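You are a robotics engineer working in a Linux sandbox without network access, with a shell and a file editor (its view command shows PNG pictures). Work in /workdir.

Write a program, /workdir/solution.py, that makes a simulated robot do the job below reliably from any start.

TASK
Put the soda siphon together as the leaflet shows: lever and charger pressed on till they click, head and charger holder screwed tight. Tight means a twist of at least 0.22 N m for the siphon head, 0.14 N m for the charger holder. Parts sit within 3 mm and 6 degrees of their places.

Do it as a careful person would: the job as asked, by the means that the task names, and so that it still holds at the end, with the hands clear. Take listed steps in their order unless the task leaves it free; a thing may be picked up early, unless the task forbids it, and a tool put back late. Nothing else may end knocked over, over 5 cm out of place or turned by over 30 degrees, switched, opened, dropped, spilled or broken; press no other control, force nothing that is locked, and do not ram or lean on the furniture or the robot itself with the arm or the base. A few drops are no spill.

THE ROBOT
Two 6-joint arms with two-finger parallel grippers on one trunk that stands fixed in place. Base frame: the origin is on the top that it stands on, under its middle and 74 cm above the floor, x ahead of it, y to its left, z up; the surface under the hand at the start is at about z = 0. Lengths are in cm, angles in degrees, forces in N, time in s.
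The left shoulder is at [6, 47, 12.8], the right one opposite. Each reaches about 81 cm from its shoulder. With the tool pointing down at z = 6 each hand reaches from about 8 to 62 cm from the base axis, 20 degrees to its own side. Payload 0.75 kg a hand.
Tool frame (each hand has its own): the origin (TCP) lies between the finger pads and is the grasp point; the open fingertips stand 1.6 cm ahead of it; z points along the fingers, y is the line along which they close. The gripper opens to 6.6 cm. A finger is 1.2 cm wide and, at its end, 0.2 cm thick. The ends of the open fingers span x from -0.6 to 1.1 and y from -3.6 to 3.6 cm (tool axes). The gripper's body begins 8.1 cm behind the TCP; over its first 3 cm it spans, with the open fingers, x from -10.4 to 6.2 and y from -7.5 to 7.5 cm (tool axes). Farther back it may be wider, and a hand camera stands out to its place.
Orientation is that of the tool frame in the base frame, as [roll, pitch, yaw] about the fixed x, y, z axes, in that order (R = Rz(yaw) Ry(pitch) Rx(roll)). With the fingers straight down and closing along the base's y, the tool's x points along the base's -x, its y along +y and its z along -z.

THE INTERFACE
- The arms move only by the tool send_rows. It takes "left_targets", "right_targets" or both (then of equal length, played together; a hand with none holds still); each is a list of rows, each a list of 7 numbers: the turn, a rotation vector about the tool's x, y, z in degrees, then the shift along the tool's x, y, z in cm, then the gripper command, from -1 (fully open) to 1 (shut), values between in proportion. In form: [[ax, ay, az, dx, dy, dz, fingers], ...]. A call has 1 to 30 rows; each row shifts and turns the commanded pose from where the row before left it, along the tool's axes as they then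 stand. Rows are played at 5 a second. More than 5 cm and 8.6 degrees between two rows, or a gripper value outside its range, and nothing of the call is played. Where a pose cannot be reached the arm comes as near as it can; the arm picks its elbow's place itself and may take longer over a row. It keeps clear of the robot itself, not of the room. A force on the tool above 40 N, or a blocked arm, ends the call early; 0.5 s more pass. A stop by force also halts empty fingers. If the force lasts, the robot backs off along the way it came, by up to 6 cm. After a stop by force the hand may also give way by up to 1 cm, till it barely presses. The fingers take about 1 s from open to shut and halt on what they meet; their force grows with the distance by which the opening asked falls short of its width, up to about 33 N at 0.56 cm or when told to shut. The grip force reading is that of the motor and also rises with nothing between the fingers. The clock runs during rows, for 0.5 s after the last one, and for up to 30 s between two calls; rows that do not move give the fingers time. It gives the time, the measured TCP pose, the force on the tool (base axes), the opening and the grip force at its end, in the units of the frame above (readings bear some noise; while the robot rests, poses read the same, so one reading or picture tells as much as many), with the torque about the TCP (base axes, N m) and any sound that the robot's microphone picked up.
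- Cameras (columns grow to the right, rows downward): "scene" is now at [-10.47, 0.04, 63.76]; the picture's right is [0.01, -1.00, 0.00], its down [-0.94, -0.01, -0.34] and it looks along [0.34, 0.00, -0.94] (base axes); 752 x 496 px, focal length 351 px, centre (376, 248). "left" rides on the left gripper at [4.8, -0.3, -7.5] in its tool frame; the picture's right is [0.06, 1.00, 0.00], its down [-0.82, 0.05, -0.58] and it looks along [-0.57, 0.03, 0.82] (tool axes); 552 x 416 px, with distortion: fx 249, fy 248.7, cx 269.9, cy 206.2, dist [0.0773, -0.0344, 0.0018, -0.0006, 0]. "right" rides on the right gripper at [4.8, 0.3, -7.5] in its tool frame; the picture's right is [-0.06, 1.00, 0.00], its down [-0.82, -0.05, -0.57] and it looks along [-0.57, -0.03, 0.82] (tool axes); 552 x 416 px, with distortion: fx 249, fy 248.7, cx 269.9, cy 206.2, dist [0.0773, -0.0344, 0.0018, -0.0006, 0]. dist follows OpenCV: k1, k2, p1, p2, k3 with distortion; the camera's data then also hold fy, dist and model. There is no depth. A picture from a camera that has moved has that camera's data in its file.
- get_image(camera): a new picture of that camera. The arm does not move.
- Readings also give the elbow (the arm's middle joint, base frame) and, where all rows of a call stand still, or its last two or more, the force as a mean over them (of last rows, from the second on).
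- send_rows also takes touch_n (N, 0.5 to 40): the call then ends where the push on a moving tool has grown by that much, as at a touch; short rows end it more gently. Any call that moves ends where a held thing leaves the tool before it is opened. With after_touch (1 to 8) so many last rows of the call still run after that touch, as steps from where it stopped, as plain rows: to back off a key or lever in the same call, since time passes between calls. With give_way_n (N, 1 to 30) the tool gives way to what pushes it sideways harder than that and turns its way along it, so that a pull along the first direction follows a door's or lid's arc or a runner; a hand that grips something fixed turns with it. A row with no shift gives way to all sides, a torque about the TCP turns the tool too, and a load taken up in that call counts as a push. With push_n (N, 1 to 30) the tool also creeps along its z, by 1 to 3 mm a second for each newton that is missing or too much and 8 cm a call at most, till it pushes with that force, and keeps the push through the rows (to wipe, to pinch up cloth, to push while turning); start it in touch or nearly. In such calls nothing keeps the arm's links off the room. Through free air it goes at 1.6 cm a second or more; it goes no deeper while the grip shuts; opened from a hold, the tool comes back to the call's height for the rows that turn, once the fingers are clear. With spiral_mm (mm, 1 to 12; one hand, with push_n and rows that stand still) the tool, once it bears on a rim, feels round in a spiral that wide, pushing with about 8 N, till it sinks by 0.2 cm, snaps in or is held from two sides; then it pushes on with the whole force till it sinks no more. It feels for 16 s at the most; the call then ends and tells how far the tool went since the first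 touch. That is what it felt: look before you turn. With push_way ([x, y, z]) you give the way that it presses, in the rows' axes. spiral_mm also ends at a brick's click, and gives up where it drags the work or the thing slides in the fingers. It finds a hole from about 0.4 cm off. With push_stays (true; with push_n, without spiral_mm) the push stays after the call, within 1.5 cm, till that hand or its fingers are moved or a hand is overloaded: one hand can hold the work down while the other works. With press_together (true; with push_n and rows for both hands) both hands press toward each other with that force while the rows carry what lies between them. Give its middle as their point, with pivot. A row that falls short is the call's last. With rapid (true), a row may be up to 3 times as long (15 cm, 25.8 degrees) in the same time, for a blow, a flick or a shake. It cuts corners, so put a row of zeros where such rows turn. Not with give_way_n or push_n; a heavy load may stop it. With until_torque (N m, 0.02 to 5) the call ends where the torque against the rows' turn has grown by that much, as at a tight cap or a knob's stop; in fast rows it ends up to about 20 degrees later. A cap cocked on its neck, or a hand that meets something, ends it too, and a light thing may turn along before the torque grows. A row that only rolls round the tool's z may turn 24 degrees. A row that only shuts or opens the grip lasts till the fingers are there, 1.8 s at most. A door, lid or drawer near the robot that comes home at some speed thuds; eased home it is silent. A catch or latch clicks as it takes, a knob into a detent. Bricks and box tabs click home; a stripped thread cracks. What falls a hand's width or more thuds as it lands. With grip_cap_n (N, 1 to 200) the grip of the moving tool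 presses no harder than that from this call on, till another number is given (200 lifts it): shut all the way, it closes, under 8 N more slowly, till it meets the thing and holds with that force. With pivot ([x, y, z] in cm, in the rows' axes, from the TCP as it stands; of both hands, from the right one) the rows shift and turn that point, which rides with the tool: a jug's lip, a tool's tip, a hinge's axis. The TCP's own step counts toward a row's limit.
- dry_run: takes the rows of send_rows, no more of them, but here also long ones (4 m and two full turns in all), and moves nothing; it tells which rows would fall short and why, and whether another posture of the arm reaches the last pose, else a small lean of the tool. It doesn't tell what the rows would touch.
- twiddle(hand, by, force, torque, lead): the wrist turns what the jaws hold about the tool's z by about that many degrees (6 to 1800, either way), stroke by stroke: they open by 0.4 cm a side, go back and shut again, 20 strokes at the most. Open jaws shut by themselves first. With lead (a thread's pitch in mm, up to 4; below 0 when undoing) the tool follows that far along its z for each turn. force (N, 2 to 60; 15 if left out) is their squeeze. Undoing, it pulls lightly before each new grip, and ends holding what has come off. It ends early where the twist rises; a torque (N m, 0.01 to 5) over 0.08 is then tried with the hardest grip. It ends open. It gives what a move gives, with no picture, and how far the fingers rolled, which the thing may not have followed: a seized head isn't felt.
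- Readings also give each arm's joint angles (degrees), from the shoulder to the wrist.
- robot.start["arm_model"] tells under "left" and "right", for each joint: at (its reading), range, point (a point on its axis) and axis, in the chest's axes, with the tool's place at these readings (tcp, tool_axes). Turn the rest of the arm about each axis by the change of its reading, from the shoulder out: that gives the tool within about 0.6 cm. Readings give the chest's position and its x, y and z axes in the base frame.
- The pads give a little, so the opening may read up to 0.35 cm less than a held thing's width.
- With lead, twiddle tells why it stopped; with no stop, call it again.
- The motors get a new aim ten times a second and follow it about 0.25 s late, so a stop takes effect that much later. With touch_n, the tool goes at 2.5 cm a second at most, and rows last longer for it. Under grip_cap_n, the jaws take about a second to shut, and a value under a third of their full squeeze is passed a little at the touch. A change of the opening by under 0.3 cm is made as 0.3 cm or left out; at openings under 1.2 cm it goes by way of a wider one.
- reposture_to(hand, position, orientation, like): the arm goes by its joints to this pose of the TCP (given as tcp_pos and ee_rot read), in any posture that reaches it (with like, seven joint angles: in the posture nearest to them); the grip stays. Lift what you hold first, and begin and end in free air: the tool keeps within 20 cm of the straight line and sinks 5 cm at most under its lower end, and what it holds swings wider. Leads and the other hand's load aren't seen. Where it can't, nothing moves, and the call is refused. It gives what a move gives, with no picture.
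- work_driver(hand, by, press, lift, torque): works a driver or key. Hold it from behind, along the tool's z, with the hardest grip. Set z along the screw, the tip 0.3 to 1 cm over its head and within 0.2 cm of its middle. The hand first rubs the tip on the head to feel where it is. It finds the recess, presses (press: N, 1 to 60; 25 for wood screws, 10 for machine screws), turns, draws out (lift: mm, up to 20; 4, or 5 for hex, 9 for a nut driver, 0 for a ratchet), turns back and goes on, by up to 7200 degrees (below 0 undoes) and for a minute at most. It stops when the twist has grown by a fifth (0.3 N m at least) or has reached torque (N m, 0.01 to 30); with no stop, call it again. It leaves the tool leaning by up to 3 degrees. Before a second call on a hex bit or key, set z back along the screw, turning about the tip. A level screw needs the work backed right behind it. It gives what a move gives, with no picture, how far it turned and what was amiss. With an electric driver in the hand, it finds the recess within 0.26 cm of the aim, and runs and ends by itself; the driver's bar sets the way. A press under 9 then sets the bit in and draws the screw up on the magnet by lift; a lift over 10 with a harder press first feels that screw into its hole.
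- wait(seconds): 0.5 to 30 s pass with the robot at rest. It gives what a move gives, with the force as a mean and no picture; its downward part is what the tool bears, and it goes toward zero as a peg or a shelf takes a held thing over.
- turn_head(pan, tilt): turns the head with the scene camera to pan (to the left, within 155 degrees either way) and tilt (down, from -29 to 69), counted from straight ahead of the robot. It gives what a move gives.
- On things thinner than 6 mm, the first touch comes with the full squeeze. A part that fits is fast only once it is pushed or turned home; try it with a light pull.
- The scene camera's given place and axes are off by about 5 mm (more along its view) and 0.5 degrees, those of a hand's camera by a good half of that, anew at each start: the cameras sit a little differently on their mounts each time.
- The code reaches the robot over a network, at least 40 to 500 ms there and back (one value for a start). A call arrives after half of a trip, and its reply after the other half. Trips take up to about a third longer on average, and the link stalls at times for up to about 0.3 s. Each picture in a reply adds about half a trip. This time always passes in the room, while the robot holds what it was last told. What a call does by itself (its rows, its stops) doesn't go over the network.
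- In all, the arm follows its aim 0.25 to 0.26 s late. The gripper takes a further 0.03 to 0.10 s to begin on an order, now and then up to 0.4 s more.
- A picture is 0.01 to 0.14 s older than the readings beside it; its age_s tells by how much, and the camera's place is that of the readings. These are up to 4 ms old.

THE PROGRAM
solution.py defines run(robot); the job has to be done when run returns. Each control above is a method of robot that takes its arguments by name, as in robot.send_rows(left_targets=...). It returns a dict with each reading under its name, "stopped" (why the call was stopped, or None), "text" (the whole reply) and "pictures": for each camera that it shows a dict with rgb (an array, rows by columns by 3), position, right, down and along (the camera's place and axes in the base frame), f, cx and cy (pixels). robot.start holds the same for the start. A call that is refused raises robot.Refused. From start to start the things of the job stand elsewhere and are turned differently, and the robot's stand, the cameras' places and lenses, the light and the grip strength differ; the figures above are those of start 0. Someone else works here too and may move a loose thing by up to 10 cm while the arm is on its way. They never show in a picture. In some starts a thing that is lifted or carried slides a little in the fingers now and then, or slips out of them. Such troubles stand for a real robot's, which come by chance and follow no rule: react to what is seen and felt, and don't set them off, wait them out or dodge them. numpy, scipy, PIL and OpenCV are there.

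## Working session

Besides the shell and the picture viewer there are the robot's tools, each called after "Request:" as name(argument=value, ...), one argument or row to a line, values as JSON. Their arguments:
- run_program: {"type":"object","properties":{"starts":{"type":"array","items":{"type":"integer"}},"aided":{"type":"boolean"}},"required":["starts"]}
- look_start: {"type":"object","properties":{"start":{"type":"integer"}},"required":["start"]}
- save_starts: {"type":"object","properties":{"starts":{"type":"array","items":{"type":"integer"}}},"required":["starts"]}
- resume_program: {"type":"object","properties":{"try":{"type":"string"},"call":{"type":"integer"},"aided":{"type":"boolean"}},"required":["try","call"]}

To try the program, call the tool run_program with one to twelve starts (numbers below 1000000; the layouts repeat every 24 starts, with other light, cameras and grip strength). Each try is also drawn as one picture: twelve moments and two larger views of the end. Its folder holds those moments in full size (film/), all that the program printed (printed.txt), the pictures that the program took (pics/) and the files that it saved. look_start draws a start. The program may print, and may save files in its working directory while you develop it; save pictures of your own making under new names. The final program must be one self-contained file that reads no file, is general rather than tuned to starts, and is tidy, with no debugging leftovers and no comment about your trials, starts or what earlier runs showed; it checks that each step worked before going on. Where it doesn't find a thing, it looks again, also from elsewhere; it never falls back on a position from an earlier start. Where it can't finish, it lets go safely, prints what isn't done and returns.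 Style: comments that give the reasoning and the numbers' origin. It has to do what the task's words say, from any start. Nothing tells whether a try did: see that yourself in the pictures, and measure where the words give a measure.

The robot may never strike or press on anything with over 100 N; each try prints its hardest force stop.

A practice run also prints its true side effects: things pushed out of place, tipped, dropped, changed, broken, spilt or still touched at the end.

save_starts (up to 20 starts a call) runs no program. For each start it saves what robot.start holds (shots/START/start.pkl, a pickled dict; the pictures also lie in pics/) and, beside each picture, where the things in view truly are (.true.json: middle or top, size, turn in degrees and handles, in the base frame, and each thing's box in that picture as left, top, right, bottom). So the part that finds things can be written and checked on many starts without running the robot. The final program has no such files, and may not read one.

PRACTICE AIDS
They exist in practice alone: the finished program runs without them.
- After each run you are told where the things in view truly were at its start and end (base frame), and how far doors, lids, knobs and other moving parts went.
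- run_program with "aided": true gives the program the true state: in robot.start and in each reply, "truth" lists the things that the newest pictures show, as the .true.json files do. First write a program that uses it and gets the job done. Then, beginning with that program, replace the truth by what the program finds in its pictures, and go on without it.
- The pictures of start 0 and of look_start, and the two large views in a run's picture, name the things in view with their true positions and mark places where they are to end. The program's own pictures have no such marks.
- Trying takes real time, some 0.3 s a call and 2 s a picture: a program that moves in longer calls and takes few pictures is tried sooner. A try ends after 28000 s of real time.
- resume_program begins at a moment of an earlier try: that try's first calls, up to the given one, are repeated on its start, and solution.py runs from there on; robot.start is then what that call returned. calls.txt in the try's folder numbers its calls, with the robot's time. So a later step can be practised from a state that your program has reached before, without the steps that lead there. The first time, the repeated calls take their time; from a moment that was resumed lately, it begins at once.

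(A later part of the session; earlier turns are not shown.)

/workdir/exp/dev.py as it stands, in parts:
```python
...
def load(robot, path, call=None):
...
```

```bash
cd /workdir && ls runs/035_start0 runs/035_start2 && cat runs/035_start0/log.txt | grep -v "   creep\|   twist\|   review" | cut -c1-200 | head -330
```

```text
runs/035_start0:
calls.pkl
calls.txt
film
film.png
log.txt
pics
printed.txt
shown.pkl
solution.py
state_10_0.pkl
state_11_0.pkl
state_1_0.pkl
state_2_0.pkl
state_3_0.pkl
state_4_0.pkl
state_4_1.pkl
state_4_2.pkl
state_4_3.pkl
state_5_0.pkl
state_6_0.pkl
state_7_0.pkl
state_8_0.pkl
state_9_0.pkl

runs/035_start2:
calls.pkl
calls.txt
film
film.png
log.txt
pics
printed.txt
shown.pkl
solution.py
state_10_0.pkl
state_11_0.pkl
state_4_0.pkl
state_4_1.pkl
state_4_2.pkl
state_4_3.pkl
state_4_4.pkl
state_4_5.pkl
state_4_6.pkl
state_5_0.pkl
state_6_0.pkl
state_7_0.pkl
state_8_0.pkl
state_9_0.pkl
 54 find bottle 0.77 [ 13.79 -24.99   0.1 ] [0. 0. 1.]
 54 find block 0.89 [13.07 26.06 -0.  ] [0. 0. 1.]
 54 find dip tube 0.76 [13.07 26.07  0.54] [-0. -0.  1.]
 54 find head 0.86 [ 8.7  -7.72  0.03] [ 0. -0.  1.]
 54 find holder 0.88 [17.28  5.2   1.33] [ 0.89  0.45 -0.  ]
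 54 find charger 0.64 [19.31 20.24  0.88] [0.71 0.7  0.  ]
 54 find lever 0.80 [-7.82 -5.14  0.03] [ 0. -0.  1.]
 54 find neck tube 0.86 [-3.02 17.33  0.03] [0. 0. 1.]
 54 find gasket 0.93 [11.41  7.78  0.02] [-0. -0.  1.]
 54 sighted bottle 0.79 [ 0.    0.03 -0.12  0.    0.   -0.  ]
 54 sighted block 0.92 [-0.02  0.06 -0.   -0.   -0.    0.05]
 54 sighted dip tube 0.80 [-0.    0.02  0.03  0.   -0.   -0.  ]
 54 sighted head 0.87 [-0.01  0.04 -0.04  0.    0.    0.18]
 54 sighted holder 0.88 [-0.01  0.06 -0.01 -0.    0.   -0.04]
 54 sighted charger 0.67 [-0.    0.06  0.02  0.   -0.   -0.02]
 54 sighted lever 0.80 [-0.03  0.06 -0.06  0.    0.   -0.06]
 54 sighted neck tube 0.87 [-0.02  0.04  0.01 -0.    0.   -0.  ]
 54 sighted gasket 0.94 [-0.01  0.07 -0.01  0.   -0.    0.  ]
 55 SAVE 11_0
 55 STEP place neck tube 110.80
 55 outlook 
      [ 13.8  -24.96] 14.2 23.1 
      [-10.8   9.6] 5.7 90.7 
      [-6.   9.6] 6.4 93.1 
      [-10.8   4.8] 11.6 124.5 
      [ 3.6 12. ] 6.1 33.3 
      [-12.   14.4] 5.6 34.4 
      [-1.2 10.8] 6.8 46.1 
      [13.2  1.2] 7.5 54.7 
      [21.6 -9.6] 12.6 20.9 
      [21.6 -4.8] 11.4 25.3 
      [ -1.2 -13.2] 13.5 115.0 
      [16.8 -2.4] 7.0 49.6 
      [ 21.6 -14.4] 13.9 20.6 
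      [  2.4 -16.8] 13.9 60.3 
      [13.2  1.2] 7.5 54.7
 55 take neck tube 4.83 right [ 90.17  44.87  49.73  20.88  66.7  -49.07] [-0.5  -0.   -0.87]
 58 sighted neck tube 0.68 [ 0.1  -0.03 -0.09  0.    0.    0.  ]
 60 sighted neck tube 0.68 [-0.04  0.03 -0.03  0.    0.    0.  ]
 67 grip neck tube 2.68 9.90
 70 in hand neck tube 0.64 0.66 [-0.   -0.08 -0.03  0.84 -1.6  -0.45]
 70 vantages [[0.0, 2.5, 0.0], [0.0, -2.5, 0.0]] [242.88 248.01]
 72 in hand neck tube 0.70 0.70 [-0.01 -0.01 -0.    0.19 -0.27 -0.09]
 74 in hand neck tube 0.68 0.68 [ 0.   -0.   -0.02 -0.09 -0.19  0.06]
 75 sighted bottle 0.88 [ 0.01 -0.06  0.11  0.   -0.    0.  ]
 82 lowered neck tube [0. 0. 0.] 3.83 [-0.04  0.03  3.83 -0.03 -0.16  0.17]
 83 in hand neck tube 0.57 0.57 [ 0.01  0.01 -0.04  0.01 -0.24  0.03]
 89 lowered neck tube [0. 0. 0.] 0.84 [ 0.17  0.24  0.84  1.1  -0.79  0.06]
 93 seated neck tube 0.73 [-0.05  0.01  0.    0.6   0.46  0.  ]
 95 SAVE 10_0
 95 STEP place dip tube 224.70
 95 take dip tube 7.70 right [ 76.89  40.72  50.74  30.17  46.   139.56] [ 0.79 -0.   -0.61]
 98 sighted dip tube 0.52 [ 0.03 -0.03  0.    0.    0.    0.  ]
100 sighted dip tube 0.58 [ 0.01  0.04 -0.05 -0.    0.    0.  ]
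105 grip dip tube 0.86 19.70
109 in hand dip tube 0.47 0.51 [-0.01 -0.3  -0.22  0.68 -1.34  0.89]
109 vantages [[7.5, 5.0, -5.0], [-7.5, -5.0, -5.0]] [34.01  0.  ]
111 in hand dip tube 0.48 0.55 [ 0.21  0.02  0.35 -0.03  1.64 -0.03]
112 sighted neck tube 0.85 [-0.01  0.05 -0.02  0.    0.    0.  ]
119 lowered dip tube [0. 0. 0.] 13.63 [ 0.01  0.29 13.63  0.86 -0.14 -0.33]
125 lowered dip tube [ 0.07 -0.13  0.  ] 13.04 [ 0.08 -0.08 13.04 -0.    0.32 -0.21]
126 in hand dip tube 0.53 0.46 [ 0.27  0.02  0.34 -0.06  1.97 -0.04]
130 lowered dip tube [ 0.04 -0.07  0.  ] 0.14 [ 0.05 -0.02  0.14  0.14 -0.13  0.2 ]
134 seated dip tube 0.58 [ 0.02  0.    0.03  0.42 -0.31  0.  ]
136 SAVE 9_0
136 STEP place gasket 297.30
136 take gasket 1.72 right [85.33 36.91 65.69 -3.41 71.68 12.2 ] [-0.13  0.   -0.99]
139 sighted gasket 0.87 [ 0.05 -0.06  0.01 -0.   -0.    0.  ]
141 sighted gasket 0.90 [-0.    0.01 -0.01 -0.   -0.    0.  ]
148 grip gasket 2.60 5.70
151 in hand gasket 0.89 0.89 [-0.05  0.    0.13 -0.06 -0.41  0.01]
151 vantages [[2.5, 2.5, -2.5], [2.5, -2.5, -2.5]] [180.27 180.65]
153 in hand gasket 0.89 0.88 [-0.01  0.    0.02 -0.03 -0.33  0.  ]
155 in hand gasket 0.89 0.89 [-0.    0.    0.   -0.06  0.03  0.01]
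156 sighted dip tube 0.60 [-0.03 -0.09 -0.01  0.    0.   -0.  ]
165 lowered gasket [0. 0. 0.] 0.23 [-0.04 -0.04  0.23  0.21 -0.19  0.12]
166 in hand gasket 0.84 0.82 [ 0.07  0.   -0.14 -0.05  0.69  0.01]
170 seated gasket 0.87 [-0.07 -0.06  0.04 -0.41  0.04 -0.  ]
172 SAVE 8_0
172 STEP place head 354.90
172 outlook 
      [ 13.76 -25.06] 0.0 23.1 
      [-10.8   9.6] 0.0 90.7 
      [-6. 12.] 0.0 58.8 
      [9.6 7.2] 0.0 28.5 
      [-12.   14.4] 0.0 34.4 
      [-1.2 13.2] 0.0 32.7 
      [ 3.6 12. ] 0.0 33.3 
      [-10.8   4.8] 0.0 124.5 
      [21.6 -9.6] 0.0 20.9 
      [21.6 -4.8] 0.0 25.3 
      [ -1.2 -13.2] 0.0 115.0 
      [16.8 -2.4] 0.0 49.6 
      [ 21.6 -14.4] 0.0 20.6 
      [  2.4 -16.8] 0.0 60.3 
      [10.8  2.4] 0.0 31.2
172 take head 10.27 right [122.18  18.96 123.49 -69.04  70.51 140.38] [-0.87 -0.   -0.5 ]
175 sighted head 0.59 [ 0.3   0.11 -0.05  0.    0.   -0.81]
177 sighted head 0.57 [-0.13 -0.13  0.02  0.    0.    1.16]
182 grip head 3.95 32.80
185 in hand head 0.35 0.24 [-0.02  0.02 -0.01 -0.13 -0.11  0.19]
185 vantages [[0.0, 2.5, 0.0], [2.5, -5.0, -2.5]] [165.64 136.38]
187 in hand head 0.35 0.26 [ 0.01  0.01 -0.   -0.08  0.17  0.13]
189 in hand head 0.33 0.25 [ 0.    0.01 -0.   -0.07  0.06  0.1 ]
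190 sighted gasket 0.71 [-0.04 -0.04 -0.04 -0.    0.    0.  ]
202 lowered head [0. 0. 0.] 0.78 [ 0.09  0.06  0.78  0.56 -0.66 -0.17]
203 in hand head 0.35 0.24 [-0.    0.    0.   -0.01 -0.06  0.02]
207 seated head 0.56 [ 0.11 -0.04  0.51  0.63  1.17  1.79]
210 SAVE 7_0
210 STEP screw head 435.10
210 steady 1.94 left [ 70.5   49.89  79.19 -51.71 -53.74  38.38]
213 flank 60 [-2.9  3. ]
215 flank 59 [-2.9  2.9]
220 held 5.98 33.20
220 reach down head right 0.43 290.00 [  71.29  -23.58  115.24   -2.06   90.01 -123.91]
223 sighted head 0.84 [ 0.05  0.08  0.03  0.    0.   -2.18]
228 short -0.07 [ 13.75 -24.97  18.07] [ 13.78 -25.03  14.83]
229 grip head 3.95 32.80
236 reach down head right 0.35 180.00 [ 71.22 -23.41 115.05  -2.07  90.02 -12.06]
239 sighted head 0.76 [-0.02  0.03 -0.16  0.   -0.   -2.72]
244 short 0.04 [ 13.76 -24.97  18.01] [ 13.76 -25.01  14.67]
245 grip head 3.95 33.30
251 reach down head right 0.35 175.00 [ 71.28 -23.37 115.33  -2.07  89.7   -9.69]
254 sighted head 0.84 [ 0.04 -0.03 -0.12  0.   -0.   -0.13]
259 short 0.04 [ 13.87 -24.98  17.89] [ 13.8  -25.03  14.55]
260 grip head 3.95 33.10
266 reach down head right 0.35 180.00 [ 71.17 -23.39 115.57  -2.07  89.48 -14.99]
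269 sighted head 0.76 [-0.04  0.02 -0.09  0.    0.   -2.68]
273 short 0.06 [ 13.71 -25.04  17.83] [ 13.75 -25.01  14.47]
274 grip head 3.95 32.80
280 reach down head right 0.35 180.00 [ 71.29 -23.37 115.72  -2.07  89.32 -12.48]
283 sighted head 0.84 [-0.01 -0.01 -0.13  0.   -0.   -0.2 ]
288 short -0.06 [ 13.72 -25.04  17.58] [ 13.75 -25.03  14.34]
289 grip head 3.95 33.30
295 reach down head right 0.35 180.00 [ 71.29 -23.39 115.99  -2.07  89.07 -12.33]
298 sighted head 0.79 [-0.02 -0.01 -0.1   0.    0.   -4.44]
304 short -0.10 [ 13.74 -25.04  17.44] [ 13.73 -25.04  14.24]
305 grip head 3.90 33.00
308 TEXT ['stopped in row 15 (right hand): the torque grew by the amount asked; the commanded pose is now the measured one'] []
318 SAVE 6_0
318 STEP place lever 708.50
318 take lever 2.54 right [ 115.67   13.99  105.1   -16.26   53.77 -120.61] [ 0.26  0.   -0.97]
321 sighted lever 0.73 [ 0.04  0.04 -0.11  0.   -0.   -0.26]
323 sighted lever 0.75 [ 0.03  0.02 -0.11  0.   -0.   -0.02]
332 grip lever 1.51 33.10
336 in hand lever 0.55 0.51 [-0.05 -0.02 -0.14 -0.15  1.31  0.16]
336 vantages [[2.5, 2.5, 0.0], [2.5, -2.5, 0.0]] [367.91 349.99]
338 in hand lever 0.44 0.35 [ 0.03  0.01 -0.01 -0.03  1.12  0.48]
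340 in hand lever 0.66 0.67 [ 0.02  0.01 -0.06  0.02 -0.55 -0.14]
341 sighted head 0.85 [-0.05 -0.07 -0.05  0.   -0.   -0.15]
348 lowered lever [0. 0. 0.] 0.18 [ 0.01 -0.02  0.18  0.38 -0.31 -0.01]
349 in hand lever 0.61 0.52 [ 0.02 -0.01 -0.02 -0.15  0.21 -0.09]
353 seated lever 0.53 [-0.02 -0.04  0.36 -0.8  -0.29 -0.58]
355 SAVE 5_0
355 STEP press lever 785.40
355 reach down lever right 0.35 0.00 [ 71.19 -22.72 107.    -2.07  97.38  22.22]
357 sighted head 0.86 [ 0.03  0.02 -0.02  0.   -0.   -0.01]
363 TEXT ['heard: snap'] ['heard']
364 short 0.17 [ 13.91 -24.85  22.2 ] [ 13.71 -25.09  14.16]
365    push 6 14.85 [0.3, -4.1, 12.8] [ 13.91 -24.85  22.21] ['snap']
371 SAVE 4_0
371 STEP place charger 810.40
375 take charger 4.08 left [  37.29   -3.02  129.12   27.07   59.88 -112.38] [ 0.92 -0.   -0.38]
377 sighted charger 0.90 [0.04 0.04 0.1  0.   0.   0.24]
379 sighted charger 0.91 [ 0.    0.01  0.02  0.   -0.    0.02]
385 grip charger 1.64 33.30
389 in hand charger 0.79 0.80 [ 0.11 -0.03  0.01 -0.18  1.02 -0.59]
389 vantages [[7.5, 2.5, -5.0], [0.0, -2.5, 2.5]] [96.57 30.93]
391 in hand charger 0.83 0.83 [ 0.02 -0.   -0.02 -0.02  0.37 -0.01]
393 in hand charger 0.82 0.83 [ 0.01  0.   -0.01 -0.01 -0.41  0.  ]
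394 sighted head 0.57 [ 0.01 -0.05 -0.17  0.    0.    0.3 ]
412 lowered charger [0. 0. 0.] 0.89 [ 0.05 -0.03  0.89 -3.21 -1.16 -0.  ]
427 lowered charger [-0.05  0.14  0.  ] 1.53 [ 0.08  0.22  1.53 -2.64 -0.79  0.13]
441 lowered charger [ 0.05 -0.14  0.  ] 1.52 [ 0.08 -0.16  1.52 -2.65 -0.89  0.22]
456 lowered charger [-0.12 -0.04  0.  ] 1.56 [ 0.02 -0.03  1.56 -3.02 -0.91 -0.1 ]
470 lowered charger [0.12 0.04 0.  ] 1.57 [ 0.17  0.01  1.57 -2.86 -0.87  0.18]
485 lowered charger [-0.1   0.28  0.  ] 1.60 [ 0.14  0.34  1.6  -3.   -0.67  0.13]
499 lowered charger [ 0.1  -0.28  0.  ] 1.66 [ 0.19 -0.23  1.66 -2.59 -0.57  0.17]
499 SETBACK the charger does not go in
513 sighted head 0.77 [ -0.23  -0.82   0.13   0.    -0.   -13.22]
513 SAVE 4_1
513 STEP place charger 1044.70
513 SETBACK the charger cannot be put there the way it is held
516 in hand charger 0.83 0.83 [ 0.02  0.    0.03  0.   -0.04  0.08]
527 sighted charger 0.91 [ 0.3  -0.22  0.18  0.    0.    0.58]
529 SAVE 4_2
529 STEP place charger 1071.90
529 relay charger 9.04 [18.35 -1.2   0.88]
529 take charger 1.30 left [  4.57  -7.65 132.04  19.26  55.68 -95.12] [ 0.97 -0.   -0.26]
531 sighted charger 0.90 [ 0.01  0.    0.01  0.   -0.   -0.06]
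533 sighted charger 0.91 [ 0.01  0.   -0.    0.    0.   -0.  ]
540 grip charger 1.64 32.70
543 in hand charger 0.78 0.78 [ 0.09 -0.08  0.07  0.01  0.04  0.21]
557 sighted charger 0.73 [-0.05  0.39  0.07  0.   -0.   -0.6 ]
560 SAVE 4_3
560 STEP place charger 1134.20
560 take charger 2.63 right [  64.55   35.47   69.22   11.6    83.57 -115.87] [ 0.97  0.   -0.26]
563 sighted charger 0.78 [ 0.03 -0.03  0.07 -0.   -0.    0.17]
565 sighted charger 0.81 [ 0.01 -0.01  0.01 -0.   -0.    0.04]
571 grip charger 1.64 33.30
575 in hand charger 0.78 0.79 [ 0.13 -0.    0.11  0.03 -0.39 -0.07]
575 vantages [[5.0, 5.0, -5.0], [5.0, -2.5, -5.0]] [217.77 152.61]
577 in hand charger 0.76 0.78 [-0.   -0.01  0.    0.03  0.15  0.17]
579 in hand charger 0.64 0.64 [-0.02  0.02  0.02 -0.07 -0.26 -0.2 ]
580 sighted head 0.65 [-0.    0.11  0.11  0.   -0.   -0.06]
589 lowered charger [0. 0. 0.] 0.64 [ 0.06  0.07  0.64  2.05 -0.89 -0.45]
590 in hand charger 0.61 0.55 [-0.01 -0.   -0.15  0.01 -1.71  0.01]
594 seated charger 0.78 [-0.03  0.03  0.5   0.02 -1.43  0.  ]
596 SAVE 3_0
596 STEP press charger 1203.30
596 steady 2.63 left [ 72.1   51.37  75.99 -40.28 -45.91  31.9 ]
599 flank 60 [-3.   2.9]
601 flank 59 [-2.9  2.9]
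606 held 6.11 33.20
606 reach down charger right 0.35 0.00 [ 52.13 -24.6  105.14  -2.11 101.02   3.92]
608 sighted head 0.80 [-0.02 -0.09 -0.03 -0.   -0.    0.64]
613 short -0.12 [ 19.92 -29.65  23.59] [ 17.15 -27.73  14.21]
614 grip charger 1.64 33.30
615    push 6 8.33 [0.0, -1.6, 15.4] [ 19.96 -29.69  23.6 ] []
616    push 8 14.73 [3.4, 2.7, 21.6] [ 19.98 -29.68  23.6 ] []
617    push 10 14.95 [0.5, -0.4, 17.7] [ 19.98 -29.7   23.6 ] []
618    push 12 15.56 [0.3, 0.0, 18.0] [ 19.99 -29.7   23.6 ] []
619    push 14 19.25 [4.6, 3.2, 27.4] [ 19.99 -29.71  23.57] []
620    push 16 23.91 [3.6, 4.7, 30.3] [ 20.03 -29.72  23.49] []
621    push 18 23.03 [0.6, -0.3, 25.9] [ 20.04 -29.73  23.47] []
622    push 20 23.10 [-0.4, 3.0, 27.7] [ 20.04 -29.74  23.45] []
623    push 22 26.14 [1.0, 3.0, 32.6] [ 20.03 -29.76  23.39] []
624    push 24 25.39 [0.8, 0.1, 30.1] [ 20.03 -29.77  23.34] []
625    push 26 27.73 [-0.9, -0.1, 31.0] [ 20.02 -29.77  23.32] []
626    push 28 25.74 [-0.6, 0.9, 27.3] [ 19.98 -29.81  23.12] []
627 TEXT ['heard: snap'] ['heard']
627    push 30 25.81 [-0.8, 0.2, 29.1] [ 19.99 -29.82  22.89] ['snap']
633 SAVE 2_0
633 STEP place holder 1265.30
637 take holder 3.51 right [  74.83   48.51   43.6    -2.05   89.5  -130.62] [ 1. -0.  0.]
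640 sighted holder 0.78 [-0.05 -0.02 -0.05  0.   -0.    0.11]
642 sighted holder 0.76 [-0.01  0.01  0.    0.   -0.   -0.05]
648 grip holder 2.42 32.60
651 in hand holder 0.48 0.46 [-0.07  0.02 -0.    0.13 -1.19  0.39]
651 vantages [[0.0, 2.5, 0.0], [2.5, -2.5, 0.0]] [115.51 239.78]
653 in hand holder 0.49 0.48 [-0.14 -0.    0.1   0.04  0.63  0.06]
655 in hand holder 0.45 0.51 [-0.17  0.    0.15  0.04  1.51  0.  ]
656 sighted head 0.75 [ 0.04  0.29  0.   -0.    0.    8.91]
656 charger top 0.72 [-0.01  0.01  0.02  2.31 -0.86 -0.  ]
663 lowered holder [0. 0. 0.] 5.57 [ 0.01  0.05  5.57  0.39 -0.02  0.17]
664 in hand holder 0.45 0.46 [-0.07 -0.02  0.04  0.01  0.32  0.13]
668 lowered holder [0. 0. 0.] 0.73 [-0.01  0.07  0.73  0.63 -0.22 -0.4 ]
672 seated holder 0.63 [ 0.   -0.27  0.25  1.37 -2.52  0.  ]
675 SAVE 1_0
675 STEP screw holder 1353.50
675 steady 2.56 left [ 72.    51.06  76.65 -40.17 -46.23  31.66]
678 flank 58 [-3.   2.7]
680 flank 58 [-2.8  2.9]
685 held 6.06 33.40
685 reach down holder right 1.16 320.00 [  52.5   -23.6   103.35   -2.11  101.81 -155.27]
688 sighted head 0.57 [-0.14 -0.23  0.01 -0.    0.   -2.49]
693 short -0.01 [ 19.91 -29.51  24.25] [ 17.05 -27.67  14.22]
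694 grip holder 2.57 32.40
701 reach down holder right 1.64 335.00 [  52.39  -24.37  103.94   -2.11  101.99 -167.89]
705 sighted head 0.75 [-0.06 -0.03 -0.04  0.   -0.   -0.07]
710 short 0.03 [ 19.81 -29.55  24.29] [ 16.99 -27.69  14.18]
711 grip holder 2.57 32.90
719 reach down holder right 1.64 335.00 [  52.46  -24.48  104.03   -2.11  102.01 -167.75]
723 sighted head 0.74 [-0.06 -0.02 -0.03  0.   -0.   -0.21]
728 short -0.00 [ 19.78 -29.58  24.26] [ 16.94 -27.71  14.16]
729 grip holder 2.55 33.50
737 reach down holder right 1.63 335.00 [  52.55  -24.6   104.12   -2.11  102.04 -167.45]
741 sighted head 0.73 [-0.04  0.    0.    0.   -0.    0.15]
745 short 0.05 [ 19.73 -29.63  24.31] [ 16.9  -27.71  14.16]
746 grip holder 2.52 32.80
748 TEXT ['stopped in row 22 (right hand): the torque grew by the amount asked; the commanded pose is now the measured one'] []
```

View /workdir/runs/035_start0/film.png

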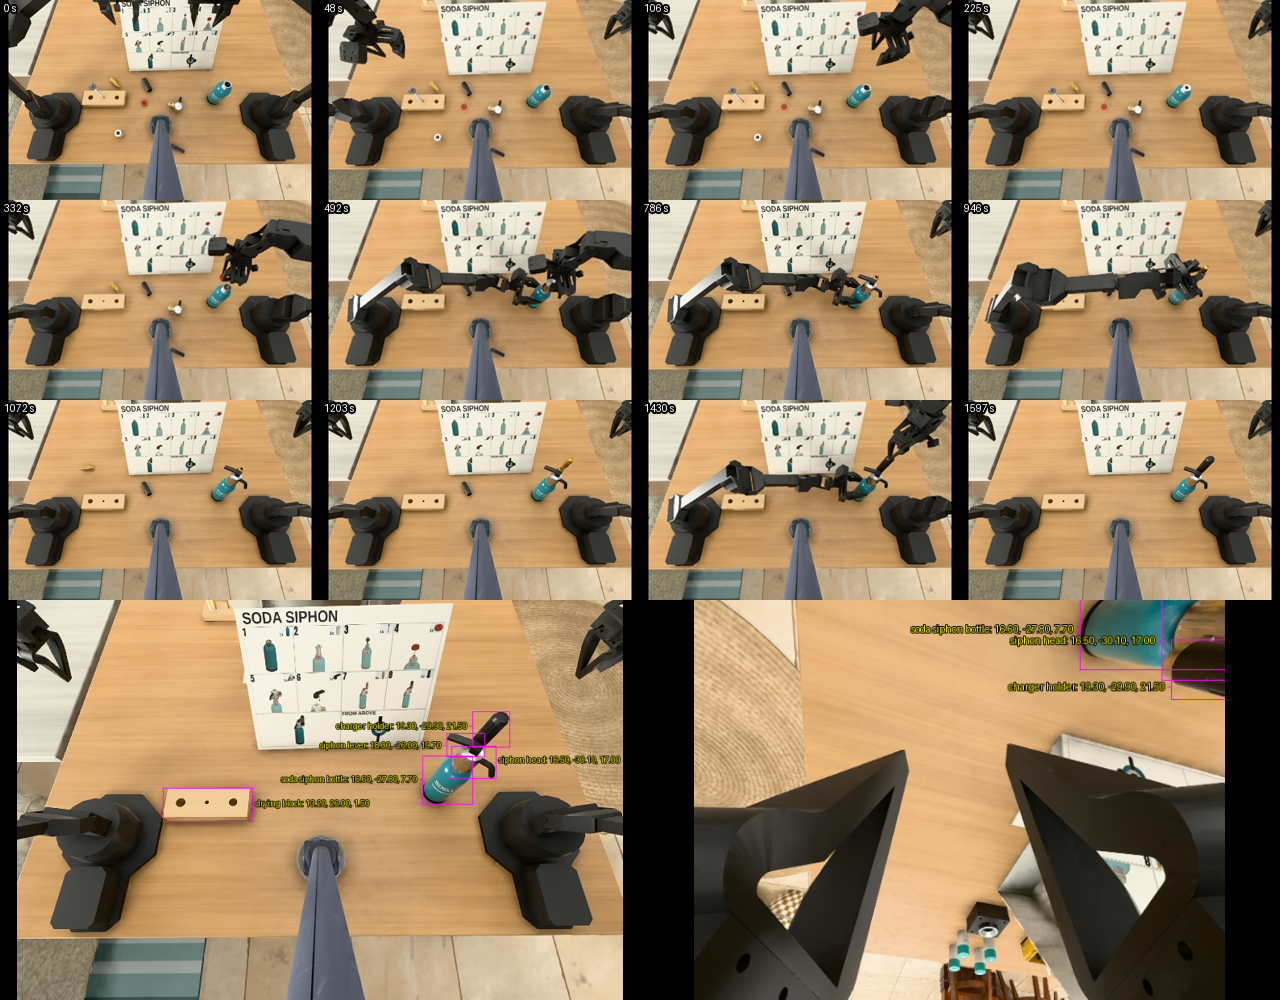

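```bash
cd /workdir && cat > tools/shown.py <<'EOF'
"""usage: shown.py run [first_call last_call] -> view/shown.png"""
import sys, pickle, cv2, numpy as np
run = sys.argv[1]
ims = [cv2.imdecode(b, 1) for b in pickle.load(open(f"/workdir/runs/{run}/shown.pkl", "rb"))]
a, b = (int(sys.argv[2]), int(sys.argv[3])) if len(sys.argv) > 2 else (0, len(ims))
print(len(ims))
ims = ims[a:b]
cols = min(8, len(ims))
ims += [ims[0] * 0] * (-len(ims) % cols)
cv2.imwrite("/workdir/view/shown.png", np.vstack([np.hstack(ims[i:i + cols]) for i in range(0, len(ims), cols)]))
EOF
python3 tools/shown.py 035_start0; sed -n '/^371 SAVE/,/^513 SAVE/p' runs/035_start0/log.txt | cut -c1-160 | head -75; tail -30 runs/035_start0/log.txt | cut -c1-160
```

```text
80
371 SAVE 4_0
371 STEP place charger 810.40
375 take charger 4.08 left [  37.29   -3.02  129.12   27.07   59.88 -112.38] [ 0.92 -0.   -0.38]
377 sighted charger 0.90 [0.04 0.04 0.1  0.   0.   0.24]
379 sighted charger 0.91 [ 0.    0.01  0.02  0.   -0.    0.02]
381    creep [-0.19 -0.2  -0.81] 0.00 [ 0.16 -0.13 -0.37] 0.89
382    creep [-0.17 -0.1  -0.52] 0.00 [ 0.13 -0.15 -0.29] 1.16
383    creep [-0.15 -0.01 -0.22] 0.00 [ 0.1  -0.15 -0.31] 0.51
384    creep [-0.   -0.01 -0.01] 0.00 [ 0.19 -0.07 -0.21] 0.91
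385 grip charger 1.64 33.30
389 in hand charger 0.79 0.80 [ 0.11 -0.03  0.01 -0.18  1.02 -0.59]
389 vantages [[7.5, 2.5, -5.0], [0.0, -2.5, 2.5]] [96.57 30.93]
391 in hand charger 0.83 0.83 [ 0.02 -0.   -0.02 -0.02  0.37 -0.01]
393 in hand charger 0.82 0.83 [ 0.01  0.   -0.01 -0.01 -0.41  0.  ]
394 sighted head 0.57 [ 0.01 -0.05 -0.17  0.    0.    0.3 ]
397    creep [-0.05  0.02 -0.91] 0.00 [-0.01  0.03 -0.22] -1.60
398    creep [-0.13  0.08 -0.79] 0.06 [ 0.25  0.37 -0.19] -0.47
399    creep [-0.12  0.08 -0.75] 0.18 [ 0.43  0.48 -0.18] 0.37
400    creep [-0.11  0.05 -0.71] 0.32 [ 0.76  0.54 -0.22] 0.92
401    creep [-0.1   0.02 -0.71] 0.49 [ 1.02  0.57 -0.22] 1.06
402    creep [-0.09 -0.04 -0.71] 0.65 [ 1.26  0.62 -0.21] 1.63
403    creep [-0.07 -0.12 -0.72] 0.84 [ 1.45  0.66 -0.26] 2.08
404    creep [-0.03 -0.13 -0.72] 1.01 [ 1.45  0.62 -0.25] 0.66
405    creep [ 0.01 -0.1  -0.72] 1.18 [ 1.48  0.66 -0.22] 1.92
406    creep [ 0.03 -0.05 -0.72] 1.34 [ 1.56  0.65 -0.24] 3.11
407    creep [ 0.01 -0.02 -0.71] 1.50 [ 1.7   0.64 -0.34] 3.12
408    creep [ 0.02  0.1  -0.7 ] 1.66 [ 2.12  0.84 -0.18] 1.89
409    creep [-0.04  0.14 -0.5 ] 1.63 [2.43 1.15 0.02] 4.12
410    creep [-0.06  0.07 -0.47] 1.78 [2.7  1.17 0.02] 4.58
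411    creep [-0.05  0.04 -0.47] 1.94 [2.89 1.11 0.03] 4.91
412    creep [-0.05  0.03 -0.44] 2.09 [3.21 1.16 0.  ] 5.59
412 lowered charger [0. 0. 0.] 0.89 [ 0.05 -0.03  0.89 -3.21 -1.16 -0.  ]
415    creep [-0.24 -0.04 -1.08] 0.13 [ 0.21  0.13 -0.3 ] -3.86
416    creep [-0.19 -0.02 -1.09] 0.31 [ 0.36  0.4  -0.3 ] -2.91
417    creep [-0.17 -0.04 -1.1 ] 0.48 [ 0.62  0.5  -0.33] -2.42
418    creep [-0.06  0.01 -1.13] 0.69 [ 0.9   0.53 -0.32] -2.07
419    creep [-0.04  0.03 -1.12] 0.85 [ 1.06  0.6  -0.28] -1.60
420    creep [ 0.01 -0.07 -1.12] 1.02 [ 1.26  0.65 -0.33] -1.50
421    creep [ 0.03 -0.06 -1.12] 1.19 [ 1.33  0.65 -0.3 ] -1.64
422    creep [ 0.05  0.   -1.12] 1.36 [ 1.65  0.68 -0.24] -0.50
423    creep [ 0.1   0.04 -1.12] 1.53 [ 1.96  0.74 -0.11] 0.17
424    creep [-0.03  0.01 -1.1 ] 1.68 [ 2.16  0.7  -0.03] 0.51
425    creep [-0.1   0.03 -1.06] 1.81 [ 2.37  0.85 -0.  ] 0.84
426    creep [-0.11 -0.06 -1.08] 1.99 [ 2.6   0.83 -0.02] 1.17
427    creep [-0.13 -0.08 -1.08] 2.17 [ 2.64  0.79 -0.13] 0.35
427 lowered charger [-0.05  0.14  0.  ] 1.53 [ 0.08  0.22  1.53 -2.64 -0.79  0.13]
430    creep [-0.16  0.02 -1.1 ] 0.18 [ 0.11  0.2  -0.29] -3.77
431    creep [-0.16 -0.06 -1.1 ] 0.35 [ 0.34  0.32 -0.31] -3.30
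432    creep [-0.07 -0.06 -1.13] 0.55 [ 0.6   0.57 -0.27] -2.61
433    creep [ 0.08 -0.03 -1.14] 0.73 [ 0.76  0.57 -0.29] -2.84
434    creep [ 0.09  0.03 -1.12] 0.88 [ 1.    0.6  -0.07] -1.95
435    creep [-0.09 -0.02 -1.1 ] 1.03 [ 1.19  0.54 -0.04] -1.65
436    creep [-0.13 -0.02 -1.09] 1.19 [ 1.36  0.66 -0.12] -1.28
437    creep [-0.14 -0.04 -1.07] 1.34 [ 1.64  0.7  -0.17] -0.80
438    creep [-0.19 -0.04 -1.06] 1.50 [ 1.87  0.79 -0.31] -0.35
439    creep [-0.08 -0.02 -1.07] 1.69 [ 1.94  0.94 -0.25] -0.82
440    creep [-0.03  0.07 -1.06] 1.84 [ 2.39  0.95 -0.2 ] 0.60
441    creep [-0.03  0.02 -1.07] 2.02 [ 2.65  0.89 -0.22] 0.79
441 lowered charger [ 0.05 -0.14  0.  ] 1.52 [ 0.08 -0.16  1.52 -2.65 -0.89  0.22]
444    creep [-0.05  0.05 -1.17] 0.17 [0.47 0.24 0.09] -3.30
445    creep [-0.06 -0.1  -1.17] 0.34 [0.62 0.27 0.08] -2.61
446    creep [-0.07 -0.1  -1.17] 0.51 [0.67 0.29 0.06] -4.01
447    creep [-0.11 -0.06 -1.16] 0.67 [ 0.93  0.31 -0.07] -2.68
448    creep [-0.09 -0.05 -1.16] 0.84 [ 1.04  0.27 -0.16] -3.29
449    creep [-0.09  0.02 -1.16] 1.01 [ 1.37  0.48 -0.1 ] -1.75
450    creep [-0.12  0.08 -1.13] 1.15 [ 1.7   0.61 -0.14] -1.16
451    creep [-0.13  0.02 -1.14] 1.33 [ 1.93  0.73 -0.16] -0.50
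452    creep [-0.05 -0.05 -1.16] 1.52 [ 2.14  0.83 -0.11] -0.22
453    creep [ 0.06 -0.05 -1.17] 1.70 [ 2.21  0.79 -0.15] -0.56
454    creep [ 0.1  -0.   -1.16] 1.86 [ 2.42  0.85 -0.02] 0.55
455    creep [-0.11  0.02 -1.12] 1.99 [2.76 0.9  0.14] 1.20
456    creep [-0.14 -0.01 -1.11] 2.15 [3.02 0.91 0.1 ] 1.30
456 lowered charger [-0.12 -0.04  0.  ] 1.56 [ 0.02 -0.03  1.56 -3.02 -0.91 -0.1 ]
459    creep [-0.32 -0.04 -1.13] 0.20 [ 0.52  0.24 -0.27] -3.20
460    creep [-0.21 -0.02 -1.16] 0.40 [ 0.74  0.55 -0.22] -2.75
725    creep [ 0.02  0.1  -0.56] 0.00 [-0.13  0.09  0.07] 0.95
726    creep [ 0.01  0.02 -0.44] 0.05 [-0.24  0.18  0.17] 0.32
727    creep [ 0.02 -0.01 -0.25] 0.03 [-0.3   0.19  0.15] 0.27
728    creep [ 0.   -0.03  0.  ] 0.00 [-0.3   0.21  0.17] 0.74
728 short -0.00 [ 19.78 -29.58  24.26] [ 16.94 -27.71  14.16]
729 grip holder 2.55 33.50
731    twist -59.27 0.03 -0.03 [ 19.83 -29.62  24.2 ] 2.55
732    twist 48.74 0.03 0.03 [ 19.84 -29.67  24.15] 2.55
733    twist 157.01 0.10 0.03 [ 19.81 -29.7   24.08] 2.55
734    twist 168.11 0.05 0.02 [ 19.8  -29.68  24.08] 2.55
737 reach down holder right 1.63 335.00 [  52.55  -24.6   104.12   -2.11  102.04 -167.45]
741 sighted head 0.73 [-0.04  0.    0.    0.   -0.    0.15]
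743    creep [-0.01  0.06 -0.4 ] 0.00 [ 0.15 -0.22  0.46] 0.35
744    creep [ 0.    0.01 -0.19] 0.00 [ 0.09 -0.18  0.36] 0.48
745    creep [ 0.02  0.03 -0.05] 0.00 [ 0.17 -0.24  0.36] 0.45
745 short 0.05 [ 19.73 -29.63  24.31] [ 16.9  -27.71  14.16]
746 grip holder 2.52 32.80
748 TEXT ['stopped in row 22 (right hand): the torque grew by the amount asked; the commanded pose is now the measured one'] []
748    twist -85.06 0.21 0.12 [ 19.77 -29.65  24.26] 2.52
749    twist -84.98 0.09 -0.07 [ 19.75 -29.64  24.26] 2.52
750    twist -83.88 0.27 -0.03 [ 19.74 -29.63  24.27] 2.52
751    twist -82.58 0.31 -0.12 [ 19.74 -29.64  24.25] 2.52
752    twist -81.38 0.27 -0.12 [ 19.73 -29.65  24.25] 2.52
753    twist -79.58 0.33 -0.15 [ 19.73 -29.65  24.25] 2.52
754    twist -78.18 0.29 -0.14 [ 19.73 -29.66  24.23] 2.52
755    twist -76.88 0.34 -0.16 [ 19.73 -29.66  24.24] 2.52
756    twist -75.69 0.47 -0.21 [ 19.72 -29.67  24.24] 2.52
757    twist -74.59 0.51 -0.15 [ 19.72 -29.69  24.25] 2.52
766    review head 0.82
766    review block 0.95
```

```bash
cd /workdir && sed -n '/SAVE 7_0/,$p' runs/035_start2/log.txt | grep -v "   creep\|   twist\|   review" | cut -c1-170 | head -130
```

```text
229 SAVE 7_0
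229 STEP screw head 498.40
229 steady 1.94 right [ 69.21  27.16 133.91 -34.5  -73.17  14.11]
232 flank 60 [-3.1  2.8]
234 flank 59 [-2.9  2.9]
239 held 6.02 32.90
239 reach down head left 0.34 155.00 [81.92 10.97 77.46 -1.54 93.6  -9.23]
241 sighted head 0.80 [ 0.02  0.21  0.02 -0.    0.   -0.07]
249 short 0.07 [12.03  6.25 18.19] [12.    6.26 14.82]
250 grip head 3.96 32.30
256 reach down head left 0.34 185.00 [81.84 10.56 78.   -1.54 93.48 16.23]
259 sighted head 0.77 [ 0.02 -0.05 -0.06  0.    0.   -3.08]
263 short 0.00 [12.01  6.26 18.07] [12.02  6.22 14.76]
264 grip head 3.94 32.90
270 reach down head left 0.34 175.00 [81.83 10.65 77.98 -1.54 93.4   8.54]
273 sighted head 0.86 [-0.    0.02 -0.12 -0.    0.   -0.23]
277 short -0.03 [11.97  6.25 17.91] [12.02  6.23 14.64]
278 grip head 3.96 33.20
284 reach down head left 0.34 180.00 [81.83 10.61 78.28 -1.54 93.14 13.73]
287 sighted head 0.72 [ 0.03 -0.01 -0.09  0.    0.   -4.32]
291 short -0.03 [12.05  6.2  17.82] [12.05  6.22 14.55]
292 grip head 3.96 33.30
298 reach down head left 0.34 175.00 [81.79 10.64 78.41 -1.54 92.98  9.33]
301 sighted head 0.85 [-0.01  0.01 -0.12 -0.    0.   -0.58]
306 short 0.04 [12.07  6.24 17.77] [12.03  6.23 14.43]
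307 grip head 3.96 32.40
313 reach down head left 0.34 180.00 [81.81 10.61 78.67 -1.53 92.74 13.75]
316 sighted head 0.70 [ 0.04  0.   -0.08  0.    0.   -3.45]
320 short 0.04 [12.1   6.18 17.69] [12.08  6.23 14.35]
321 grip head 3.96 32.70
327 reach down head left 0.34 175.00 [81.75 10.62 78.81 -1.53 92.6  10.61]
330 sighted head 0.85 [-0.01 -0.01 -0.13 -0.    0.   -1.  ]
336 short -0.08 [12.07  6.27 17.44] [12.07  6.22 14.22]
337 grip head 3.94 33.50
339 TEXT ['stopped in row 29 (left hand): the torque grew by the amount asked; the commanded pose is now the measured one'] []
353 SAVE 6_0
353 STEP place lever 820.00
357 take lever 3.32 right [ 73.82  22.09  91.95 -14.87  75.6  132.21] [-0.26 -0.   -0.97]
359 sighted lever 0.74 [ 0.02 -0.02 -0.05  0.    0.   -0.2 ]
361 sighted lever 0.74 [ 0.01 -0.01 -0.02  0.    0.    0.03]
368 grip lever 1.51 33.00
372 in hand lever 0.55 0.55 [-0.01  0.03 -0.03 -0.14  0.16 -0.55]
372 vantages [[0.0, 2.5, 0.0], [-2.5, -2.5, 0.0]] [397.66 270.11]
374 in hand lever 0.61 0.61 [ 0.01  0.   -0.02 -0.16  0.09 -0.09]
376 in hand lever 0.50 0.50 [ 0.01 -0.   -0.02 -0.04 -0.02 -0.02]
377 sighted head 0.84 [ 0.04  0.03 -0.1  -0.   -0.   -2.47]
387 lowered lever [0. 0. 0.] 0.88 [-0.   -0.03  0.88  1.82 -0.33 -0.2 ]
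398 lowered lever [-0.09  0.12  0.  ] 0.98 [-0.04  0.08  0.98  2.29 -0.35 -0.21]
407 lowered lever [ 0.09 -0.12  0.  ] 0.18 [ 0.1  -0.14  0.18  0.59 -0.11  0.09]
408 in hand lever 0.40 0.41 [ 0.   -0.   -0.03  0.13  0.35  0.24]
412 seated lever 0.76 [ 0.03 -0.02  0.19 -4.21 -3.88 -0.04]
414 SAVE 5_0
414 STEP press lever 935.00
414 steady 1.93 right [ 69.11  27.33 133.43 -34.65 -72.92  14.32]
417 flank 59 [-3.   2.8]
419 flank 59 [-2.9  2.9]
424 held 6.00 33.20
424 reach down lever left 0.34 0.00 [ 81.52  12.02  68.54  -1.53 101.47  24.64]
426 sighted head 0.79 [ 0.03  0.17  0.02 -0.    0.    0.02]
432 short 0.36 [12.32  6.22 22.37] [12.14  6.42 14.14]
433    push 6 8.88 [0.4, -0.7, 15.0] [12.31  6.21 22.36] []
434    push 8 11.79 [0.7, -4.3, 19.0] [12.27  6.19 22.34] []
435 TEXT ['heard: snap'] ['heard']
435    push 10 15.03 [1.5, -4.6, 19.7] [12.3   6.16 22.27] ['snap']
441 SAVE 4_0
441 STEP place charger 997.10
441 take charger 1.88 left [  11.51   -7.18  131.65   11.27   67.79 -136.19] [ 0.97  0.   -0.26]
443 sighted charger 0.91 [ 0.12  0.12  0.12  0.   -0.    0.24]
445 sighted charger 0.90 [ 0.    0.01  0.03  0.   -0.   -0.05]
450 grip charger 1.63 32.90
454 in hand charger 0.89 0.89 [ 0.17 -0.07  0.04  0.15  0.72  0.34]
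454 vantages [[2.5, 5.0, -5.0], [2.5, -5.0, -5.0]] [227.39 162.55]
456 in hand charger 0.86 0.86 [-0.   -0.01  0.01 -0.03 -0.24  0.08]
458 in hand charger 0.89 0.89 [ 0.02  0.   -0.02  0.01  0.33  0.04]
459 sighted head 0.59 [-0.05  0.06  0.13  0.   -0.   -0.43]
465 lowered charger [0. 0. 0.] 1.04 [-0.02 -0.02  1.04 -1.15  0.23  0.32]
472 lowered charger [0.12 0.08 0.  ] 0.89 [ 0.12  0.04  0.89 -0.62  0.58  0.01]
478 lowered charger [-0.12 -0.08  0.  ] 1.39 [-0.15 -0.17  1.39 -0.84  0.62 -0.01]
483 lowered charger [-0.07  0.11  0.  ] 1.36 [-0.12  0.13  1.36 -0.31  0.88  0.16]
490 lowered charger [ 0.07 -0.11  0.  ] 0.89 [ 0.07 -0.11  0.89 -0.66  0.24 -0.22]
497 lowered charger [0.25 0.17 0.  ] 1.03 [ 0.2   0.07  1.03 -1.13  0.4   0.19]
503 lowered charger [-0.25 -0.17  0.  ] 1.37 [-0.27 -0.24  1.37 -0.93  0.53  0.29]
503 SETBACK the charger does not go in
507 SAVE 4_1
507 STEP place charger 1117.50
509 in hand charger 0.90 0.91 [ 0.02  0.03  0.06 -0.19  0.79 -0.47]
509 vantages [[2.5, 5.0, -5.0], [2.5, -5.0, -5.0]] [241.5  166.63]
511 in hand charger 0.92 0.90 [ 0.01 -0.    0.    0.02  0.14  0.  ]
513 in hand charger 0.83 0.84 [ 0.01  0.01 -0.03  0.    0.4  -0.05]
514 sighted head 0.60 [ 0.01 -0.01 -0.01  0.   -0.    0.01]
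521 lowered charger [0. 0. 0.] 0.94 [ 0.01 -0.01  0.94 -0.85  0.08  0.35]
529 lowered charger [0.13 0.08 0.  ] 0.90 [ 0.12  0.01  0.9  -0.74  0.39  0.19]
535 lowered charger [-0.13 -0.08  0.  ] 1.43 [-0.14 -0.2   1.43 -0.87  0.64  0.4 ]
540 lowered charger [-0.07  0.11  0.  ] 1.41 [-0.09  0.12  1.41 -0.23  0.7   0.14]
547 lowered charger [ 0.07 -0.11  0.  ] 0.91 [ 0.04 -0.12  0.91 -0.8   0.26  0.03]
554 lowered charger [0.25 0.16 0.  ] 1.05 [ 0.25  0.08  1.05 -1.13  0.27  0.14]
559 lowered charger [-0.25 -0.16  0.  ] 1.38 [-0.29 -0.23  1.38 -0.63  0.43  0.32]
559 SETBACK the charger does not go in
563 in hand charger 0.89 0.89 [ 0.02  0.02  0.03 -0.1   0.22 -0.38]
573 sighted charger 0.95 [ 0.11 -0.14  0.06  0.   -0.   -0.64]
575 SAVE 4_2
575 STEP place charger 1236.30
575 take charger 2.38 left [ 65.25   5.66 114.58  -9.55  58.78  68.  ] [ 0.99 -0.   -0.13]
577 sighted charger 0.92 [ 0.01  0.02  0.04 -0.   -0.    0.06]
579 sighted charger 0.95 [-0.01  0.   -0.01  0.    0.    0.02]
584 grip charger 1.63 33.30
588 in hand charger 0.89 0.90 [ 0.08 -0.03 -0.01 -0.    1.51 -0.29]
588 vantages [[5.0, 5.0, -5.0], [5.0, -5.0, -5.0]] [191.67 126.22]
590 in hand charger 0.83 0.83 [-0.01 -0.01  0.   -0.06 -0.54 -0.04]
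592 in hand charger 0.88 0.87 [ 0.    0.   -0.03 -0.    0.16  0.02]
593 sighted head 0.61 [ 0.02  0.04  0.    0.   -0.   -0.99]
600 lowered charger [0. 0. 0.] 1.03 [-0.01 -0.07  1.03 -1.27  0.24  0.3 ]
608 lowered charger [0.12 0.08 0.  ] 0.88 [ 0.15  0.04  0.88 -1.13  0.25  0.41]
614 lowered charger [-0.12 -0.08  0.  ] 1.38 [-0.13 -0.17  1.38 -0.89  0.72 -0.02]
619 lowered charger [-0.07  0.11  0.  ] 1.39 [-0.1   0.13  1.39 -0.38  0.43 -0.05]
625 lowered charger [ 0.07 -0.11  0.  ] 1.04 [ 0.08 -0.16  1.04 -0.07  0.32  0.25]
630 lowered charger [0.25 0.17 0.  ] 1.36 [ 0.24  0.08  1.36 -0.37  0.72  0.33]
635 lowered charger [-0.25 -0.17  0.  ] 1.39 [-0.31 -0.27  1.39 -1.13  0.38  0.23]
635 SETBACK the charger does not go in
639 SAVE 4_3
639 STEP place charger 1351.30
641 in hand charger 0.86 0.87 [-0.    0.03 -0.11 -0.17 -1.16 -0.59]
641 vantages [[2.5, 5.0, -5.0], [5.0, -5.0, -5.0]] [199.07 134.46]
643 in hand charger 0.87 0.87 [-0.   -0.    0.02 -0.05 -0.29 -0.02]
645 in hand charger 0.90 0.90 [ 0.    0.   -0.03 -0.02  0.13 -0.01]
646 sighted head 0.60 [ 0.02 -0.03  0.    0.   -0.    0.  ]
654 lowered charger [0. 0. 0.] 0.89 [-0.   -0.03  0.89 -1.19  0.21  0.33]
661 lowered charger [0.13 0.08 0.  ] 1.04 [ 0.13  0.06  1.04 -0.94  0.28  0.42]
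666 lowered charger [-0.13 -0.08  0.  ] 1.41 [-0.17 -0.1   1.41 -0.34  0.7  -0.16]
672 lowered charger [-0.07  0.11  0.  ] 1.10 [-0.03  0.06  1.1  -1.17  0.06  0.73]
```

```bash
cd /workdir && python3 tools/shown.py 035_start0 32 80; sed -n '/^459 sighted/,/^478 lowered/p' runs/035_start2/log.txt | cut -c1-160
```

```text
80
459 sighted head 0.59 [-0.05  0.06  0.13  0.   -0.   -0.43]
462    creep [-0.01  0.02 -0.77] 0.01 [0.35 0.01 0.05] 2.79
463    creep [ 0.    0.02 -0.73] 0.14 [ 0.46 -0.    0.04] 3.87
464    creep [ 0.01  0.04 -0.66] 0.23 [ 0.68 -0.14 -0.19] 7.38
465    creep [ 0.02  0.02 -0.59] 0.34 [ 1.15 -0.23 -0.32] 10.45
465 lowered charger [0. 0. 0.] 1.04 [-0.02 -0.02  1.04 -1.15  0.23  0.32]
468    creep [ 0.09 -0.04 -0.81] 0.00 [-0.14 -0.53 -0.02] 1.57
469    creep [ 0.05 -0.03 -0.76] 0.12 [-0.04 -0.49  0.03] 3.66
470    creep [ 0.02 -0.01 -0.66] 0.19 [ 0.15 -0.37  0.09] 6.31
471    creep [-0.    0.05 -0.56] 0.25 [ 0.29 -0.52  0.05] 9.37
472    creep [ 0.    0.05 -0.44] 0.31 [ 0.62 -0.58 -0.01] 10.13
472 lowered charger [0.12 0.08 0.  ] 0.89 [ 0.12  0.04  0.89 -0.62  0.58  0.01]
475    creep [ 0.09 -0.02 -0.92] 0.13 [ 0.01 -0.47 -0.07] 4.21
476    creep [ 0.09  0.05 -0.93] 0.31 [ 0.17 -0.82 -0.12] 8.44
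477    creep [ 0.05  0.09 -0.93] 0.48 [ 0.58 -0.67  0.01] 8.90
478    creep [ 0.02  0.08 -0.94] 0.66 [ 0.84 -0.62  0.01] 10.48
478 lowered charger [-0.12 -0.08  0.  ] 1.39 [-0.15 -0.17  1.39 -0.84  0.62 -0.01]
```

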